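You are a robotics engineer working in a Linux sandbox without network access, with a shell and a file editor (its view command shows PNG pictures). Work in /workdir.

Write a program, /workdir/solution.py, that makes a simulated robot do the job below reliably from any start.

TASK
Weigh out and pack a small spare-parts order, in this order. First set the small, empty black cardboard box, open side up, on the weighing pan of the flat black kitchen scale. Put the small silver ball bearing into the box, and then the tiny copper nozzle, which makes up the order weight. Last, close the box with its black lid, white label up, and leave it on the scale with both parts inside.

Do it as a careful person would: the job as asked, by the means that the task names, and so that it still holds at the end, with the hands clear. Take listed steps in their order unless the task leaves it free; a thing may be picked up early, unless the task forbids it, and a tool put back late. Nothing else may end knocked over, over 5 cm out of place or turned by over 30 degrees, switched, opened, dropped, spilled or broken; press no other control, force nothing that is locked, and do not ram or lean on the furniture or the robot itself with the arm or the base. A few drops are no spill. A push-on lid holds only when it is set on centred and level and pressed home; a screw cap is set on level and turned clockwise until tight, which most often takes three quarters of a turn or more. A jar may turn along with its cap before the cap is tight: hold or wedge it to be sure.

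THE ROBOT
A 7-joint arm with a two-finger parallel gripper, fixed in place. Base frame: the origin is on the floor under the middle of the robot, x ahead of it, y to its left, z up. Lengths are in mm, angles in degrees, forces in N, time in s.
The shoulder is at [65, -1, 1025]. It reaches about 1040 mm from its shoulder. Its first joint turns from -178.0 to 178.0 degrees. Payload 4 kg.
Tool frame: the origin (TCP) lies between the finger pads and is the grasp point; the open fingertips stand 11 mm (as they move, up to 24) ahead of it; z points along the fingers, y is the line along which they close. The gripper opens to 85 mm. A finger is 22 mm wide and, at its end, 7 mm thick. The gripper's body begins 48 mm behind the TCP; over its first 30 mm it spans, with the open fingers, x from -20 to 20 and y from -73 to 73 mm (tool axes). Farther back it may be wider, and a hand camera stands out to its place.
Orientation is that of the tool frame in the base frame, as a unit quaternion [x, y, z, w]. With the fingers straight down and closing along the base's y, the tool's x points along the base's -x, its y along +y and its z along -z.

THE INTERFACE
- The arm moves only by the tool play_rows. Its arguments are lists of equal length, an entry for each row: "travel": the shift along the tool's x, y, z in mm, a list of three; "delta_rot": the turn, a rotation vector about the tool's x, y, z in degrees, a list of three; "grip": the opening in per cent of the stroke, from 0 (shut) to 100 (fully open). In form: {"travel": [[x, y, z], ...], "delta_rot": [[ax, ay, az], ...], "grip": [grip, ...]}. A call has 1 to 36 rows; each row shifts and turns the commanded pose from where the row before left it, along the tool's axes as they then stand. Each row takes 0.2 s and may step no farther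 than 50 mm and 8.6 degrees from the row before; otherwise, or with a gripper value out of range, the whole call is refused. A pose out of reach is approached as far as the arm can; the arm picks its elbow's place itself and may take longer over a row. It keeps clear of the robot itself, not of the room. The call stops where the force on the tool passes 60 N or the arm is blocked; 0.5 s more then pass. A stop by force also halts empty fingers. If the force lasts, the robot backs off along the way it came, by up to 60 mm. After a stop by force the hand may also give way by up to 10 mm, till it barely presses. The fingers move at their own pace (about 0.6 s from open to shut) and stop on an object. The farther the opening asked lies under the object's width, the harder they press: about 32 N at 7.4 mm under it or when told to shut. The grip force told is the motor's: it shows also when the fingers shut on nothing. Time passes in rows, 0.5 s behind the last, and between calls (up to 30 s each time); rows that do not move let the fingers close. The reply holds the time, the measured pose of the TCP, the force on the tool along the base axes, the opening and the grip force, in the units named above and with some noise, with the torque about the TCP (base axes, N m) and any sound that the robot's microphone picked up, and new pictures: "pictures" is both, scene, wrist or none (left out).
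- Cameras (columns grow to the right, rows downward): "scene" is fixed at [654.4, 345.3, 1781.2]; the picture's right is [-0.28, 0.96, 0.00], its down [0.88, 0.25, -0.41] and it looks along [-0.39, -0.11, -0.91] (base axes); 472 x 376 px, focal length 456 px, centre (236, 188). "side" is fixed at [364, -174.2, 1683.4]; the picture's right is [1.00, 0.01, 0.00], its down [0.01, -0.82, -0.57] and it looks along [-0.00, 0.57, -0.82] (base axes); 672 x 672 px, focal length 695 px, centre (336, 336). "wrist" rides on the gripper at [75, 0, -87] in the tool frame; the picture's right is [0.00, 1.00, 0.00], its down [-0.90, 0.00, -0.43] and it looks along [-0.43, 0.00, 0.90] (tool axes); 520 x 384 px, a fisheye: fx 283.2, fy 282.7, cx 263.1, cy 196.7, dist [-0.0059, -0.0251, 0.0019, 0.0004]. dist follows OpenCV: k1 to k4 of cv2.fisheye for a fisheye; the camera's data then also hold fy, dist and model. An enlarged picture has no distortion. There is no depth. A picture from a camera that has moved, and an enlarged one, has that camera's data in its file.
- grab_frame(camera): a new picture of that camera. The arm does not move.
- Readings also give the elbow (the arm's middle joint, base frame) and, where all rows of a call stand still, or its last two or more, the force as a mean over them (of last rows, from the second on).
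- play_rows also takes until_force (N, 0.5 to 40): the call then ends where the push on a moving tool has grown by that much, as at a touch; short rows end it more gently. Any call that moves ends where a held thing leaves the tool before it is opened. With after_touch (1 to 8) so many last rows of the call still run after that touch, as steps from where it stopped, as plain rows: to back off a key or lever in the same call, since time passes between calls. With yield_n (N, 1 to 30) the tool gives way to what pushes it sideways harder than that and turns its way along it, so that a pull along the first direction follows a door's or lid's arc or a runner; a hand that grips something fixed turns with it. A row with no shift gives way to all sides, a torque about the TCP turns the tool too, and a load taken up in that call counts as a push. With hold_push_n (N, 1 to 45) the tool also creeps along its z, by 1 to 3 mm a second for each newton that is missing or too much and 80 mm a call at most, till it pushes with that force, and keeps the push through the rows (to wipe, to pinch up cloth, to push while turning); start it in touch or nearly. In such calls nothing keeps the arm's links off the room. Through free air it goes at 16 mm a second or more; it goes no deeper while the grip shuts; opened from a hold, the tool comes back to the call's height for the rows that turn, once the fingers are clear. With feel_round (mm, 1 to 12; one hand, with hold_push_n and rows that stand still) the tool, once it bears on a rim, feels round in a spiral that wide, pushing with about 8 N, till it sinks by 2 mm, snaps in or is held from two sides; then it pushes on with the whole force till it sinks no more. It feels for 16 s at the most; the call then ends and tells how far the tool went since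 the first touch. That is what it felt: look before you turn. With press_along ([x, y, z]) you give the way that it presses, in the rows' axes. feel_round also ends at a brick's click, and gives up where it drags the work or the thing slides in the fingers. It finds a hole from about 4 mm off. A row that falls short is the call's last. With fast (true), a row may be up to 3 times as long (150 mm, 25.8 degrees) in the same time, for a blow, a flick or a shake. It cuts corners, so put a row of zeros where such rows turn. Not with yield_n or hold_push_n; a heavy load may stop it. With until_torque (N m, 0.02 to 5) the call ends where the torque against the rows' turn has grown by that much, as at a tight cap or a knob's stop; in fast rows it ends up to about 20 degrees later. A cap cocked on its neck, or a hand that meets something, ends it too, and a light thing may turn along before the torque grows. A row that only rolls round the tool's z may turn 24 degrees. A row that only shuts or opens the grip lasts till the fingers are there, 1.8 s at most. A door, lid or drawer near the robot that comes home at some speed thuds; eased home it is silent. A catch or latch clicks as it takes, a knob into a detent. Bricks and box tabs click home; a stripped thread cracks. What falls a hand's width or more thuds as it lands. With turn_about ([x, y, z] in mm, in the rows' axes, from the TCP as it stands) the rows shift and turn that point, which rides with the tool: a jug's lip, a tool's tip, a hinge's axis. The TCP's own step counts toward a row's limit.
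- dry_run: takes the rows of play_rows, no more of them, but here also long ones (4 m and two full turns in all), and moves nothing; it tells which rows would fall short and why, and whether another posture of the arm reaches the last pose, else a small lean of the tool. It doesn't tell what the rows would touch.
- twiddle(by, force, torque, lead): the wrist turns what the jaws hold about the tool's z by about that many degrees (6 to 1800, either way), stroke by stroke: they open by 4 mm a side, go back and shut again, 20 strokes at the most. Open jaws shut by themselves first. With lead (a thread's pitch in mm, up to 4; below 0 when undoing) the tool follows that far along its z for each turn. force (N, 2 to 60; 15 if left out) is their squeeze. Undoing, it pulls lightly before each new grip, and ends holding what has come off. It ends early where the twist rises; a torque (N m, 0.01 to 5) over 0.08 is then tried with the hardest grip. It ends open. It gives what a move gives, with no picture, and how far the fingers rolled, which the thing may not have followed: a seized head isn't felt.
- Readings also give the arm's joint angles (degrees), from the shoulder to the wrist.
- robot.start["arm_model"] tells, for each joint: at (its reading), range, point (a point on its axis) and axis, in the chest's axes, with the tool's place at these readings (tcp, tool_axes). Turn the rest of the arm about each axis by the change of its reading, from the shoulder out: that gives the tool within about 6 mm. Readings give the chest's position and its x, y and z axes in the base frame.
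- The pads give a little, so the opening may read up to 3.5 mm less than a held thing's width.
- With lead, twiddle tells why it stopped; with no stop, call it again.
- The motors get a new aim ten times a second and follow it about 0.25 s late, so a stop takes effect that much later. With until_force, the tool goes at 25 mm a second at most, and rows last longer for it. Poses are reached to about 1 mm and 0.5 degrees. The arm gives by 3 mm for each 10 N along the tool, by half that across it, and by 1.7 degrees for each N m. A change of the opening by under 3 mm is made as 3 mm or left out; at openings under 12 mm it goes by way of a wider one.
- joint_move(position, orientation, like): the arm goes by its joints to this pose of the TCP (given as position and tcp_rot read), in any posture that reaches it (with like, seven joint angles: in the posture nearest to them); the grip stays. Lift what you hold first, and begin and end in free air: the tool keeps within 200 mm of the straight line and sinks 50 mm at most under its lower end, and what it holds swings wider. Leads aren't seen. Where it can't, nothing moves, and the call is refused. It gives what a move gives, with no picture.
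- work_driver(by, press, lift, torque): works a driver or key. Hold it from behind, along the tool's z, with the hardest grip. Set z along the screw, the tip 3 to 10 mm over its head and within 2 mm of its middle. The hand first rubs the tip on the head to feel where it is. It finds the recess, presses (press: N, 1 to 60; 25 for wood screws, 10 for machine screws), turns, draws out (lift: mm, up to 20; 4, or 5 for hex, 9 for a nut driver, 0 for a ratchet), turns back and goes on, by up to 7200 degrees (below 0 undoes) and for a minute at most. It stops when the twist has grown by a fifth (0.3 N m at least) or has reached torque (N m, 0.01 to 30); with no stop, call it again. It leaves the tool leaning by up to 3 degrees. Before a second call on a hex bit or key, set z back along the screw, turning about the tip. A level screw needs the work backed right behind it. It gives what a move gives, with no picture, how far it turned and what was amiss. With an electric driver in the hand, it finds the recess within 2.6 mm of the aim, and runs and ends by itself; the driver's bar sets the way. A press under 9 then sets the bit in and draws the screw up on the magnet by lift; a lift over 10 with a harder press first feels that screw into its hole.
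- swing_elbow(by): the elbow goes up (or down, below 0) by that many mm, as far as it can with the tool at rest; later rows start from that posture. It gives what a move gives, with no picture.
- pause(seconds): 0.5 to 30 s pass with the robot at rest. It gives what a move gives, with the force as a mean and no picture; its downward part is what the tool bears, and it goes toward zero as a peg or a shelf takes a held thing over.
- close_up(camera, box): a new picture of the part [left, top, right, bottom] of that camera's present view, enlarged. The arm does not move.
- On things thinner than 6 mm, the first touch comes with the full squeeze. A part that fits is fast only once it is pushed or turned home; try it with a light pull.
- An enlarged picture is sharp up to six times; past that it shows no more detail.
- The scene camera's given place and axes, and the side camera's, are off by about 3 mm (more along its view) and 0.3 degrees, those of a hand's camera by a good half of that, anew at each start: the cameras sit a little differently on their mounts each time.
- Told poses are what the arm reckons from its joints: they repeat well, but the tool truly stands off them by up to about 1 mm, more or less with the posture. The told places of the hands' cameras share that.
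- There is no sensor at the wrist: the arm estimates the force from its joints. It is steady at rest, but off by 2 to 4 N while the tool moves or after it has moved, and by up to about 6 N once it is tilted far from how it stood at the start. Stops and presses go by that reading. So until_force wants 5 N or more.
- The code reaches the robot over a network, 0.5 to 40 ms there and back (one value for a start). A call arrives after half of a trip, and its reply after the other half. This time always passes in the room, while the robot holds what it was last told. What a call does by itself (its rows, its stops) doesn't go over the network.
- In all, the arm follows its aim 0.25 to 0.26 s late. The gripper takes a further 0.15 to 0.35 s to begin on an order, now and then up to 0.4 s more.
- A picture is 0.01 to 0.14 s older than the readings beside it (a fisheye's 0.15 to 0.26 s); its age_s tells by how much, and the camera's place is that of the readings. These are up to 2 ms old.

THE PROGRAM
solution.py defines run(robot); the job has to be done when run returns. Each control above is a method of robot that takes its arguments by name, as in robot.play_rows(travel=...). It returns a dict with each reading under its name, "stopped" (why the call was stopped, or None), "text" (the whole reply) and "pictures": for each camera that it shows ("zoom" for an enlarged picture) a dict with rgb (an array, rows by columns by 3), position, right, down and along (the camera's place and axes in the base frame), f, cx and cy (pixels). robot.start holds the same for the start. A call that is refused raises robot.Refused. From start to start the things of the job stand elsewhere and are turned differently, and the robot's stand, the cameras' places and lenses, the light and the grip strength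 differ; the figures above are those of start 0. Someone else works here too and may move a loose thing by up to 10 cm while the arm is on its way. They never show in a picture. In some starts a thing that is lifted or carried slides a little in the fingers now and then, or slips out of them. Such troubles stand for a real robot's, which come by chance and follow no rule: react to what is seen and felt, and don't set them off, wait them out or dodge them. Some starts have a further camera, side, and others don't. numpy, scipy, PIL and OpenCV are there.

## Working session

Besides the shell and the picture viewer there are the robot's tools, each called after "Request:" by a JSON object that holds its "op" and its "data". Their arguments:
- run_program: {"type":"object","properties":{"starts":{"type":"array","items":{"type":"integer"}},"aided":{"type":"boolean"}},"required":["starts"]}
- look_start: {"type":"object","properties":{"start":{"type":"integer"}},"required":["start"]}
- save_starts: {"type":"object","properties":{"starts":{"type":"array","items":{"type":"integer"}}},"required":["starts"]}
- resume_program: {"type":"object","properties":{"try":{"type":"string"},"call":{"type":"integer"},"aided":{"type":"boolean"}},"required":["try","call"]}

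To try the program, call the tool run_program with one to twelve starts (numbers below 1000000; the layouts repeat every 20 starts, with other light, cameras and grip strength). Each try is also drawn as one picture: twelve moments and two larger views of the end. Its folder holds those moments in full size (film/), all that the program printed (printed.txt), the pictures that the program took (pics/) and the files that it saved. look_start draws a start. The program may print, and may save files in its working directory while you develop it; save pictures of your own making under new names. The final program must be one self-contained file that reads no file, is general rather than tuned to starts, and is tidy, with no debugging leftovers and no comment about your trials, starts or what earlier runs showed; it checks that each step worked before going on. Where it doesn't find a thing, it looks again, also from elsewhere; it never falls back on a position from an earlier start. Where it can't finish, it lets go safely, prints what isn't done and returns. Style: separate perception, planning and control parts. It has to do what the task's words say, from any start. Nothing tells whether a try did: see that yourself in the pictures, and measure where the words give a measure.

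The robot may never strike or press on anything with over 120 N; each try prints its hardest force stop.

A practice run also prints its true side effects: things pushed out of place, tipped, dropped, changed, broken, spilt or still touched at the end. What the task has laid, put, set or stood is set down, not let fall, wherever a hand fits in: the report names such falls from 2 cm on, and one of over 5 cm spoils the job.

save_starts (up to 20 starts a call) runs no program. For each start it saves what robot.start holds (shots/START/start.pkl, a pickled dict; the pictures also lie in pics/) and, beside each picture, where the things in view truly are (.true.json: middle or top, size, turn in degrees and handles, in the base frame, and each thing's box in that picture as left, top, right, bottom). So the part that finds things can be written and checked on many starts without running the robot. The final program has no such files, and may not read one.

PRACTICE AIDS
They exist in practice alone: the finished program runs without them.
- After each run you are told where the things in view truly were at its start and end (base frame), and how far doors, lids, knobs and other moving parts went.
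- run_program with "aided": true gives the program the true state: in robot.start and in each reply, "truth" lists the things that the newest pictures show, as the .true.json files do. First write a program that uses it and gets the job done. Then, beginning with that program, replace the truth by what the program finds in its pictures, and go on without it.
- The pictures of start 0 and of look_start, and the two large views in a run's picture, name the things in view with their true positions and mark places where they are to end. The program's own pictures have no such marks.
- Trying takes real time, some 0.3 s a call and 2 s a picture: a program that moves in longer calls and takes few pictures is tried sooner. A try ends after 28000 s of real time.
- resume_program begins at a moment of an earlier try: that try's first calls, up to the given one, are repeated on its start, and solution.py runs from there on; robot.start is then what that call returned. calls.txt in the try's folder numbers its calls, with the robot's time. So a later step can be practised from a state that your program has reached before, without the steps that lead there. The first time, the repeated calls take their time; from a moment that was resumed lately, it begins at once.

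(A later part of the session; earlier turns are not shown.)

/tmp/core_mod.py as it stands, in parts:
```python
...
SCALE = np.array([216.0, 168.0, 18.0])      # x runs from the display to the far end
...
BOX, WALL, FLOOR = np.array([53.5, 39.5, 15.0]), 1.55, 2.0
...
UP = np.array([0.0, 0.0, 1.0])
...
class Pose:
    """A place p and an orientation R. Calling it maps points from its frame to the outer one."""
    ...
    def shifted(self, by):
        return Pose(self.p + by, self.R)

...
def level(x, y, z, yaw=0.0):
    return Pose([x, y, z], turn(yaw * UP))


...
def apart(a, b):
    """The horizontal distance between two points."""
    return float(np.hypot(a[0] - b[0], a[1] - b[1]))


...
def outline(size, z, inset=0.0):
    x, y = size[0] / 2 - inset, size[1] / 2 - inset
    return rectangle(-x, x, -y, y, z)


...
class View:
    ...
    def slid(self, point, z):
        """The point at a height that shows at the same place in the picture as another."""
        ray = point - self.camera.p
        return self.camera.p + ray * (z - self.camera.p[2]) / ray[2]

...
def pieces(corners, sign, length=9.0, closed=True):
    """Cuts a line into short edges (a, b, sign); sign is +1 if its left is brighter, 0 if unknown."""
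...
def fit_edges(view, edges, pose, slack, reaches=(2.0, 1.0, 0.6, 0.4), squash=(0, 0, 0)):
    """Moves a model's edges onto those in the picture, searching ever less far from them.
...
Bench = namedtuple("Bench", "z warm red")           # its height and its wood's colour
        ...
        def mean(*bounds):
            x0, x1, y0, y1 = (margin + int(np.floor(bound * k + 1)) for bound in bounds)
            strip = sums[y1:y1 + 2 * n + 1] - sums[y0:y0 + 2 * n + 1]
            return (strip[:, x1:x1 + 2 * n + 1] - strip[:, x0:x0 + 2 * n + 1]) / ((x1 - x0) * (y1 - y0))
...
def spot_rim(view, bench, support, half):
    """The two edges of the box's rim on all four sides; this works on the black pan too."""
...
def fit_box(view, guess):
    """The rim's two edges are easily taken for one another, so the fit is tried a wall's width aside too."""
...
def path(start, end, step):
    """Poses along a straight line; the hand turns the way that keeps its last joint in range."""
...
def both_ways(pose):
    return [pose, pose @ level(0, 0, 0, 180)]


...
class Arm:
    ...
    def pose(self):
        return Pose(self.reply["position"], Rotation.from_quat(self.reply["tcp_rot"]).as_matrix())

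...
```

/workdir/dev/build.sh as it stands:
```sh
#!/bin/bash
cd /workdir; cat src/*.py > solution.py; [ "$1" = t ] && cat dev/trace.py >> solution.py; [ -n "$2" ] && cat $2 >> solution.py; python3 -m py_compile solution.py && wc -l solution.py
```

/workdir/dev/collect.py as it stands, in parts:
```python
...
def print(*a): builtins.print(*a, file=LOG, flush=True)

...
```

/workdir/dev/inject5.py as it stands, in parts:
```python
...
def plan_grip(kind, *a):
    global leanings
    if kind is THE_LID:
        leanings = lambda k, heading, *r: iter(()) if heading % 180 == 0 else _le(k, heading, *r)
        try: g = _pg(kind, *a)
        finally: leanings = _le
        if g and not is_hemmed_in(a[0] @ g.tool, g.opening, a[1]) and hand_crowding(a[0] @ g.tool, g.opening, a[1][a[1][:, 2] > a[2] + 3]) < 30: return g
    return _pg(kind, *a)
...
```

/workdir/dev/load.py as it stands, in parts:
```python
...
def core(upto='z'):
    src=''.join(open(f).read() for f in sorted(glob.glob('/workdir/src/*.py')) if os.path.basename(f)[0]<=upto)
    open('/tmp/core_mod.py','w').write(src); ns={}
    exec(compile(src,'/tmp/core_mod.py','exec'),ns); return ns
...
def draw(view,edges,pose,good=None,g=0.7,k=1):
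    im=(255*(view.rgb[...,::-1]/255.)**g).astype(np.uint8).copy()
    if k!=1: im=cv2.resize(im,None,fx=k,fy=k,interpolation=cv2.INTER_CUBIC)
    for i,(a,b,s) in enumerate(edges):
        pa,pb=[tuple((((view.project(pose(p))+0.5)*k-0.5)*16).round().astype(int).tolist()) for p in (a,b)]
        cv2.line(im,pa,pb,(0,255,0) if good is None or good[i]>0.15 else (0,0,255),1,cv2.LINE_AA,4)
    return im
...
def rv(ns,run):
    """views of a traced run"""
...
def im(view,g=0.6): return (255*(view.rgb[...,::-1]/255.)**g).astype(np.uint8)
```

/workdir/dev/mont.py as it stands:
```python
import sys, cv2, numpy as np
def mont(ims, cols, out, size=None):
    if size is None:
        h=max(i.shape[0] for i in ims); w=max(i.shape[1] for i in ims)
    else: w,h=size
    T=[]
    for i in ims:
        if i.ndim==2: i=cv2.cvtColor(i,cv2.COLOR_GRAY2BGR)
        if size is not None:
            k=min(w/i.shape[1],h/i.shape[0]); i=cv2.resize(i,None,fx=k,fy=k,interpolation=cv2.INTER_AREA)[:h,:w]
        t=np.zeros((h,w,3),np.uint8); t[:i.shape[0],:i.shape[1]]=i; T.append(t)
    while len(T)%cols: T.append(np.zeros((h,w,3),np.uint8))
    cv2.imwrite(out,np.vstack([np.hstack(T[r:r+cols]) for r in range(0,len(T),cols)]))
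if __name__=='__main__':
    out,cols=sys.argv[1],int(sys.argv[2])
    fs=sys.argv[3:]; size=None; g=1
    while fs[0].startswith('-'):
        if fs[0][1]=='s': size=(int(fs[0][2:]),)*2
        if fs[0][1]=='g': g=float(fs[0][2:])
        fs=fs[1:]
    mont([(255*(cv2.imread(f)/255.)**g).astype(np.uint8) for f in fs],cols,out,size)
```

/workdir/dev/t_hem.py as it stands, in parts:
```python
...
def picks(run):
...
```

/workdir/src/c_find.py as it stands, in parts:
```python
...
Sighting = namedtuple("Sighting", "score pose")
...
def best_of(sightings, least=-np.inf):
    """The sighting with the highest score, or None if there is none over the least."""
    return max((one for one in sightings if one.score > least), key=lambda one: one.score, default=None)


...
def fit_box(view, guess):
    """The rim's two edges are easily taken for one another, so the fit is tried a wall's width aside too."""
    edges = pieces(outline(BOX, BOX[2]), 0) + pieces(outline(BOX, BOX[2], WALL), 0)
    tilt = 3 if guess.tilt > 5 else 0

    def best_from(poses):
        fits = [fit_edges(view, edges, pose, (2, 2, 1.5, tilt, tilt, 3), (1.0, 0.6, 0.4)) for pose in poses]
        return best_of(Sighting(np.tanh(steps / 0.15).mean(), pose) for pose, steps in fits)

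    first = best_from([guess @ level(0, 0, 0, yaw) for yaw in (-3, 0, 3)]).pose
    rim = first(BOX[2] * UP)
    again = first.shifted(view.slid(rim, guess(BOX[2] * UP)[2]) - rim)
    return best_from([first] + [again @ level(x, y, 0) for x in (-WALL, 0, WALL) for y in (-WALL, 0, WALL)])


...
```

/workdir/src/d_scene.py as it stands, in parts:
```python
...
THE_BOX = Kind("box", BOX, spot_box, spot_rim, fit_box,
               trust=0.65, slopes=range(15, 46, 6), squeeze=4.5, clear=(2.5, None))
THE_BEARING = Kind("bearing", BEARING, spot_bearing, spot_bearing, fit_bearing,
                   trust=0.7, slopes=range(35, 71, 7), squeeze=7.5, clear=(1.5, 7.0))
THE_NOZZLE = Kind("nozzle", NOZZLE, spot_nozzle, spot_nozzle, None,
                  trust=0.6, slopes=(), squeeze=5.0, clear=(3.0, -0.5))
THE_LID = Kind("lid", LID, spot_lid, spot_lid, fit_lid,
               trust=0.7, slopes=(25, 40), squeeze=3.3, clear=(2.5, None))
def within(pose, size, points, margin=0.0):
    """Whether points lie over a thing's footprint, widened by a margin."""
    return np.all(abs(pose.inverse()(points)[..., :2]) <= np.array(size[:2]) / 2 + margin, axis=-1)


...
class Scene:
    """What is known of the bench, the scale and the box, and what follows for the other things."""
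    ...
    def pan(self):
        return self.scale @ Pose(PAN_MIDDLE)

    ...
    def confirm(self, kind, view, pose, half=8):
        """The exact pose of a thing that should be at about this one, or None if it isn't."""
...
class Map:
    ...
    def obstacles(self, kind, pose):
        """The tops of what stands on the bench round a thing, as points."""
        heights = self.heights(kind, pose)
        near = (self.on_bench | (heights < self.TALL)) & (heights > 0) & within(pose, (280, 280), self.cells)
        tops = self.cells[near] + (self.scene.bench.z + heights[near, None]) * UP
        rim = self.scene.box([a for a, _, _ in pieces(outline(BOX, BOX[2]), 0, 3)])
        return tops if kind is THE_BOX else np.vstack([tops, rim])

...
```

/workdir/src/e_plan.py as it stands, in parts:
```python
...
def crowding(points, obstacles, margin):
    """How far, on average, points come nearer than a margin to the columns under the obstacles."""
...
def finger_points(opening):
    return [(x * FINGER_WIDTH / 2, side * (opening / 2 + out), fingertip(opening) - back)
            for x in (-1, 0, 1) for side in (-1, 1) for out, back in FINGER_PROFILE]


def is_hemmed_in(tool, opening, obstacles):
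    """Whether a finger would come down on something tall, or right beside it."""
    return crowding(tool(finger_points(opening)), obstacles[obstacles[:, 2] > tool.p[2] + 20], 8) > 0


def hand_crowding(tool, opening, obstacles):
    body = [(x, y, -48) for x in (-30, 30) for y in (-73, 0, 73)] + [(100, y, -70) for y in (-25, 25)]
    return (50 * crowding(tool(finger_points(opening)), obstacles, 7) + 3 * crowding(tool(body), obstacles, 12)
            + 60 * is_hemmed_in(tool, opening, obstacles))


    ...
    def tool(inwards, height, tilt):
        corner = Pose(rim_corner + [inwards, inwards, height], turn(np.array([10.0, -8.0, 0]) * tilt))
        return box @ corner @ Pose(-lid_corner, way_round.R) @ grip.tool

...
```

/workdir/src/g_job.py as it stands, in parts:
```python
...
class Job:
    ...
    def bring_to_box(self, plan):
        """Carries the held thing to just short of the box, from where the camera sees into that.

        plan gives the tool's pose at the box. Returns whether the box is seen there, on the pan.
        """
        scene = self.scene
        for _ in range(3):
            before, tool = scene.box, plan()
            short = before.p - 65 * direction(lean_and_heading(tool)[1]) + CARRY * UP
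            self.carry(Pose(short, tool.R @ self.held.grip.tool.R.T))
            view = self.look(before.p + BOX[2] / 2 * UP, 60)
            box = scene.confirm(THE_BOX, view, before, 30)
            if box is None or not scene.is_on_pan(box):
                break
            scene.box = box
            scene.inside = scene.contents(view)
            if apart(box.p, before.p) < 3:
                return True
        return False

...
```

```bash
cd /workdir; cat > dev/t_bz2.py <<'E'
from load import *
ns=core(); globals().update(ns)
ims=[]
for run,n in (('032_start503',51),('024_start130',47)):
    V=rv(ns,run); v=V[n]
    c=[c for c in pickle.load(open(f'/workdir/runs/{run}/scene_calls.pkl','rb')) if c['name']=='confirm' and c['args'][1]==('view',n)][0]
    g=Pose(*c['args'][2][1:]); f=fit_box(v,g); print(g.p,f.score,f.pose.p,v.camera.p)
    s=Scene(); s.bench=Bench(*c['bench']); r=s.confirm(THE_BOX,v,g,30); print(r.p, [(round(o.score,2),o.pose.p) for o in [fit_box(v,one.pose) for one in spot_rim(v,s.bench,g,30)[:3]]])
    edges = pieces(outline(BOX, BOX[2]), 0) + pieces(outline(BOX, BOX[2], WALL), 0)
    ims+=[cv2.resize(im(v,0.5),(600,600)),cv2.resize(draw(v,edges,r,g=0.5),(600,600))]
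cv2.imwrite('/workdir/v/m.png',np.vstack([np.hstack(ims[:2]),np.hstack(ims[2:])]))
E
cd dev; python3 t_bz2.py
```

```text
[441.25 541.81 895.46] 0.8610368132020204 [440.5  540.08 891.58] [ 451.22  551.13 1033.48]
[440.5  540.08 891.58] [(np.float64(0.86), array([440.5 , 540.08, 891.58])), (np.float64(0.85), array([439.75, 542.48, 895.15])), (np.float64(0.86), array([440.5 , 540.08, 891.58]))]
[411.73 511.17 896.72] 0.908175422268155 [413.   512.31 893.78] [ 416.93  529.76 1019.76]
[413.   512.31 893.78] [(np.float64(1.0), array([412.12, 512.77, 897.25])), (np.float64(1.0), array([412.12, 512.77, 897.25])), (np.float64(0.91), array([413.  , 512.31, 893.79]))]
```

View /workdir/v/m.png

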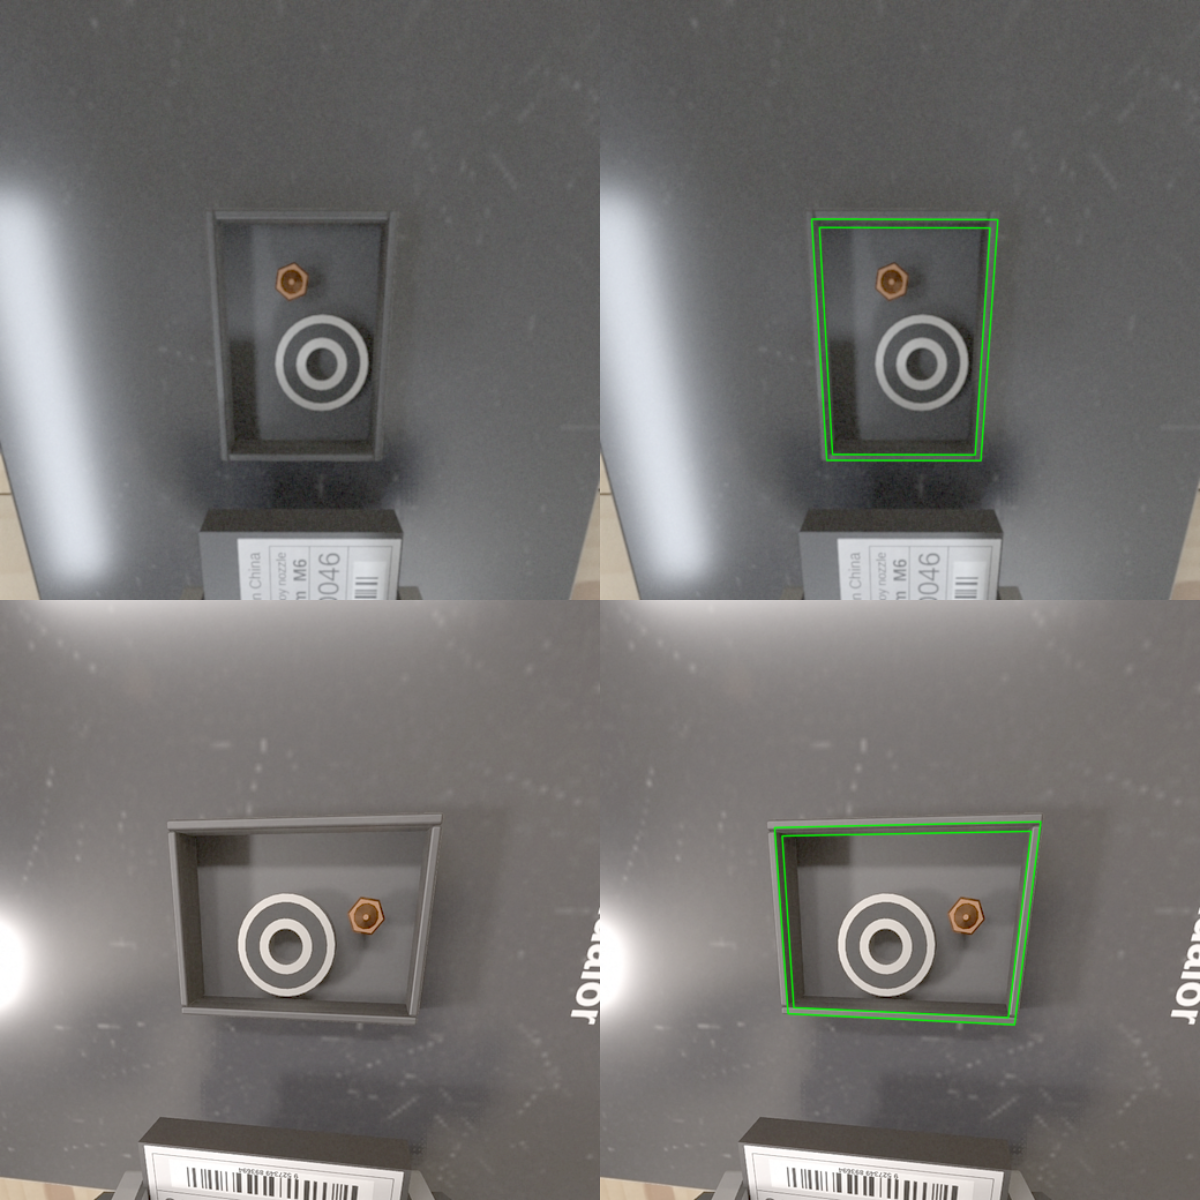

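```bash
cd /workdir; nproc; cat > dev/t_bz3.py <<'E'
from load import *
from multiprocessing import Pool
cv2.setNumThreads(1)
ns=core(); globals().update(ns)
edges = pieces(outline(BOX, BOX[2]), 0) + pieces(outline(BOX, BOX[2], WALL), 0)
def cands(view, guess):
    def fits(poses, zs=1.5):
        fs = [fit_edges(view, edges, pose, (2, 2, zs, 0, 0, 3), (1.0, 0.6, 0.4)) for pose in poses]
        return [(np.tanh(steps / 0.15).mean(), *pose.p, pose.yaw) for pose, steps in fs]
    F = fits([guess @ level(0, 0, 0, yaw) for yaw in (-3, 0, 3)]); f=max(F); first=level(*f[1:])
    rim = first(BOX[2] * UP); again = first.shifted(view.slid(rim, guess(BOX[2] * UP)[2]) - rim)
    S=np.linspace(-WALL,WALL,5)
    return np.array([f]+fits([again @ level(x, y, 0) for x in S for y in S]))
def job(run):
    V=rv(ns,run); out=[]
    for c in pickle.load(open(f'/workdir/runs/{run}/scene_calls.pkl','rb')):
        if c['name']=='confirm' and c['args'][0]==('kind','box') and len(c['args'])==4 and 'nozzle box' in c['truth']:
            t=c['truth']['nozzle box']; g=Pose(*c['args'][2][1:]); n=c['args'][1][1]
            if t['tilt']<2 and apart(g.p,t['centre'])<4 and t['foot_top_z'][0]==898:
                out.append((run,n,np.array([*t['centre'][:2],898]),g.p,c['bench'][0]+18,cands(V[n],g)))
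    return out
if __name__=='__main__':
    runs=[os.path.basename(d) for d in sorted(glob.glob('/workdir/runs/0[23]*')) if os.path.exists(d+'/scene_calls.pkl') and os.path.basename(d)[:3] in ('022','023','024','030','031','032')]
    with Pool(os.cpu_count()) as p: R=sum(p.map(job,runs),[])
    pickle.dump(R,open('/tmp/bz.pkl','wb')); print(len(R))
E
cd dev; time OMP_NUM_THREADS=1 OPENBLAS_NUM_THREADS=1 python3 t_bz3.py
cat > t_bz4.py <<'E'
import pickle,numpy as np
np.set_printoptions(precision=2,suppress=True,linewidth=200)
R=pickle.load(open('/tmp/bz.pkl','rb'))
old=[0]+[1+5*i+j for i in (0,2,4) for j in (0,2,4)]
def ev(name,sel):
    E=np.array([sel(C,g,pz)[1:4]-t for run,n,t,g,pz,C in R]); runs=np.array([r[0] for r in R])
    for r in set(runs): E[runs==r]-=np.median(E[runs==r],0)
    h=np.hypot(E[:,0],E[:,1]); print(name,'sd',E.std(0),'xy>1.5',(h>1.5).sum(),'z>2',(abs(E[:,2])>2).sum(),[(R[i][0][2:],R[i][1],*E[i].round(1).tolist()) for i in np.where((h>1.7)|(abs(E[:,2])>2))[0]][:6])
ev('old',lambda C,g,pz:C[old][np.argmax(C[old,0])])
ev('5x5',lambda C,g,pz:C[np.argmax(C[:,0])])
for w in (0.01,0.02,0.04):
    ev(f'5x5 guess {w}',lambda C,g,pz:C[np.argmax(C[:,0]-w*abs(C[:,3]-g[2]))])
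    ev(f'5x5 pan {w}',lambda C,g,pz:C[np.argmax(C[:,0]-w*abs(C[:,3]-pz))])
for run,n,t,g,pz,C in R:
    if run=='032_start503' and n==51: print(t,pz); print(np.unique(C.round(1)[:,1:4],axis=0,return_counts=True)[1]); print(C[np.argsort(-C[:,0])][::2][:9])
E
python3 t_bz4.py
```

```text
2
237
old sd [0.48 0.36 0.59] xy>1.5 3 z>2 9 [('2_start223', 64, -0.1, -0.7, -2.9), ('4_start130', 47, 0.5, -0.3, -3.5), ('1_start303', 56, -0.3, -0.9, -2.9), ('2_start503', 23, 2.2, 0.2, 2.3), ('2_start503', 33, 0.3, 0.6, 2.0), ('2_start503', 51, -0.3, -1.4, -2.0)]
5x5 sd [0.48 0.34 0.64] xy>1.5 2 z>2 5 [('3_start302', 49, -0.7, -0.1, -3.2), ('1_start303', 56, -0.3, -0.9, -2.9), ('2_start503', 51, -0.8, -1.4, -4.0), ('2_start503', 65, -0.9, 0.6, -5.0), ('2_start511', 42, -0.6, 0.7, -4.1)]
5x5 guess 0.01 sd [0.47 0.33 0.48] xy>1.5 1 z>2 2 [('1_start303', 56, -0.3, -0.9, -2.9), ('2_start503', 65, -0.9, 0.5, -5.0)]
5x5 pan 0.01 sd [0.47 0.33 0.42] xy>1.5 1 z>2 2 [('3_start302', 49, -0.7, -0.1, -3.3), ('1_start303', 56, -0.3, -0.9, -2.9)]
5x5 guess 0.02 sd [0.47 0.33 0.48] xy>1.5 1 z>2 2 [('1_start303', 56, -0.3, -0.9, -2.9), ('2_start503', 65, -0.9, 0.5, -5.0)]
5x5 pan 0.02 sd [0.47 0.33 0.36] xy>1.5 1 z>2 1 [('1_start303', 56, -0.3, -0.9, -2.9)]
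5x5 guess 0.04 sd [0.48 0.33 0.55] xy>1.5 2 z>2 3 [('1_start303', 56, -0.3, -0.9, -2.9), ('2_start503', 23, 2.0, 0.1, 0.4), ('2_start503', 60, -0.7, -0.8, -4.0), ('2_start503', 65, -0.6, 0.5, -4.9)]
5x5 pan 0.04 sd [0.47 0.33 0.36] xy>1.5 1 z>2 1 [('1_start303', 56, -0.3, -0.9, -2.9)]
[443. 542. 898.] 896.0674322054543
[1 1 1 2 2 2 1 1 1 7 1 2 1 3]
[[  0.86 440.5  540.08 891.58  44.42]
 [  0.85 439.76 542.48 895.16  44.49]
 [  0.85 440.82 541.44 895.36  44.52]
 [  0.85 440.82 541.44 895.36  44.53]
 [  0.85 440.82 541.44 895.36  44.53]
 [  0.85 440.82 541.44 895.36  44.53]
 [  0.82 440.48 540.09 891.58  44.44]
 [  0.78 439.49 542.25 894.3   44.35]
 [  0.77 440.69 541.33 894.89  44.34]]
real	0m24.344s
user	0m45.219s
sys	0m1.244s
```

```bash
cd /workdir; cp -r src /tmp/src_bak4; python3 - <<'E'
import re
def sub(f,a,b):
    s=open(f).read(); assert s.count(a)==1,(f,a); open(f,'w').write(s.replace(a,b))
sub('src/c_find.py','''    """The rim's two edges are easily taken for one another, so the fit is tried a wall's width aside too."""
''','''    """Fits the rim, whose two edges are easily taken for one another.

    So the fit is also tried up to a wall's width aside, and scores less if it strays from the guess's height.
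    """
''')
sub('src/c_find.py','''        return best_of(Sighting(np.tanh(steps / 0.15).mean(), pose) for pose, steps in fits)
''','''        return best_of(Sighting(np.tanh(steps / 0.15).mean() - 0.02 * min(abs(pose.p[2] - guess.p[2]), 4), pose)
                       for pose, steps in fits)
''')
sub('src/c_find.py','''    return best_from([first] + [again @ level(x, y, 0) for x in (-WALL, 0, WALL) for y in (-WALL, 0, WALL)])
''','''    shifts = np.linspace(-WALL, WALL, 5)
    return best_from([first] + [again @ level(x, y, 0) for x in shifts for y in shifts])
''')
sub('src/g_job.py','''            box = scene.confirm(THE_BOX, view, before, 30)
''','''            box = scene.confirm(THE_BOX, view, level(*before.p[:2], scene.pan.p[2], before.yaw), 30)
''')
sub('src/e_plan.py','''    body = [(x, y, -48) for x in (-30, 30) for y in (-73, 0, 73)] + [(100, y, -70) for y in (-25, 25)]
    return (50 * crowding(tool(finger_points(opening)), obstacles, 7) + 3 * crowding(tool(body), obstacles, 12)
            + 60 * is_hemmed_in(tool, opening, obstacles))
''','''    """What it costs to bring the fingers, the gripper's body and the camera so near to the obstacles."""
    fingers = tool(finger_points(opening))
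    body = tool([(x, y, -48) for x in (-30, 30) for y in (-73, 0, 73)] + [(100, y, -70) for y in (-25, 25)])
    return (50 * crowding(fingers, obstacles, 7) + 3 * crowding(body, obstacles, 12)
            + 60 * (crowding(fingers, obstacles, 2.5) > 0) + 60 * is_hemmed_in(tool, opening, obstacles))
''')
E
cat dev/t_hem.py
```

```text
from load import *
import re
from multiprocessing import Pool
ns=core(); globals().update(ns)
K={k.name:k for k in (THE_BOX,THE_BEARING,THE_NOZZLE,THE_LID)}
def picks(run):
    V=rv(ns,run); C=pickle.load(open(f'/workdir/runs/{run}/scene_calls.pkl','rb'))
    c=C[-1]; sc=Scene(); sc.bench=Bench(*c['bench']); sc.scale=Pose(*c['scale'][1:])
    m=Map(sc)
    for i in range(1,7): m.take_in(V[i])
    L=open(f'/workdir/runs/{run}/log.txt').read().split('\n'); done=set()
    for l in L:
        a=re.match(r'locate\( (\w+)\) -> \(\[(\S+) (\S+) (\S+) y(\S+) t\S+\],V(\d+)',l)
        if a: last=a
        if l.startswith('plan_grip') and last[1] not in done:
            done.add(last[1]); kind=K[last[1]]; pose=level(*map(float,last.groups()[1:5])); v=V[int(last[6])]
            m.take_in(v); sc.box=pose if kind is THE_BOX else sc.pan
            yield kind,pose,m,sc,v
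def one(run):
    out=[]; rng=np.random.default_rng(1)
    for kind,pose,m,sc,v in picks(run):
        ob=m.obstacles(kind,pose); goals=both_ways(sc.pan.shifted(12*UP)) if kind in (THE_BOX,THE_LID) else ()
        g=plan_grip(kind,pose,ob,sc.bench.z,goals,False,[])
        t=pose@g.tool; ob=ob[ob[:,2]>sc.bench.z+3]
        out.append(f"{kind.name}:{'HEMMED' if is_hemmed_in(t,g.opening,ob) else ''}{hand_crowding(t,g.opening,ob):.0f}/w{g.width:.0f}+{g.opening-g.width:.0f}/t{t.tilt:.0f}")
    return run+' '+' '.join(out)
if __name__=='__main__':
    cv2.setNumThreads(1)
    R=[os.path.basename(d) for p in sys.argv[1:] for d in sorted(glob.glob(f'/workdir/runs/{p}*')) if os.path.exists(d+'/scene_calls.pkl')]
    for l in Pool(4).map(one,R): print(l)
```

```bash
cd /workdir/dev; cat > t_hem3.py <<'E'
from t_hem import *
new=ns['hand_crowding']
def old(tool,opening,ob): return new(tool,opening,ob)-60*(crowding(tool(finger_points(opening)),ob,2.5)>0)
def one(run):
    out=[]; rng=np.random.default_rng(1); syn=[]
    def both(kind,pose,ob,sc,lying):
        goals=both_ways(sc.pan.shifted(12*UP)) if kind in (THE_BOX,THE_LID) else (); G=[]
        for f in (old,new):
            ns['hand_crowding']=f; G.append(plan_grip(kind,pose,ob,sc.bench.z,goals,lying,[]))
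        return G
    for kind,pose,m,sc,v in picks(run):
        a,b=both(kind,pose,m.obstacles(kind,pose),sc,False)
        if not np.allclose(a.tool.R,b.tool.R) or a.opening!=b.opening: out.append(f"{kind.name} "+' -> '.join(f"w{g.width:.0f}+{g.opening-g.width:.0f}/y{g.tool.yaw:.0f}/t{g.tool.tilt:.0f}" for g in (a,b)))
    for kind in (THE_NOZZLE,THE_BEARING,THE_LID)*3:
        while True:
            d=rng.uniform(1,22); yaw=rng.uniform(0,360); R=level(0,0,0,yaw)
            r=abs(R(outline(kind.size,0))).max(0) if kind is THE_LID else np.ones(2)*kind.size[0]/2
            p=[-108-d-r[0],rng.uniform(-80,80)] if rng.random()<.5 else [rng.uniform(-100,0),-84-d-r[1]]
            pose=sc.scale@level(*p,0,yaw); break
        lying=kind is THE_NOZZLE
        G=both(kind,pose,m.obstacles(kind,pose),sc,lying)
        if None in G: continue
        hit=[]
        for g in G:
            P=(pose@g.tool)(finger_points(g.opening)); hit.append(bool((within(sc.scale,SCALE,P)&(P[:,2]<sc.bench.z+18)).any()))
        syn.append((kind.name,*hit,*[g.tool.tilt for g in G]))
    return run,out,syn
if __name__=='__main__':
    cv2.setNumThreads(1)
    R=[os.path.basename(d) for p in sys.argv[1:] for d in sorted(glob.glob(f'/workdir/runs/{p}*')) if os.path.exists(d+'/scene_calls.pkl')]
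    S=[]
    for run,out,syn in Pool(2).map(one,R):
        S+=syn
        if out: print(run,out)
    for k in ('nozzle','bearing','lid'):
        A=np.array([s[1:] for s in S if s[0]==k],float); print(k,len(A),'hits old,new',A[:,:2].sum(0),'mean lean',A[:,2:].mean(0),'max',A[:,2:].max(0))
E
time OMP_NUM_THREADS=1 OPENBLAS_NUM_THREADS=1 python3 t_hem3.py 023 024
```

```text
nozzle 72 hits old,new [8. 2.] mean lean [0. 0.] max [0. 0.]
bearing 72 hits old,new [4. 4.] mean lean [0. 0.] max [0. 0.]
lid 72 hits old,new [5. 5.] mean lean [0. 0.] max [0. 0.]
real	1m15.089s
user	2m26.103s
sys	0m2.314s
```

```bash
cd /workdir; dev/build.sh t; awk 'length>120{print FILENAME": "FNR}' src/*.py
```

```text
1459 solution.py
```

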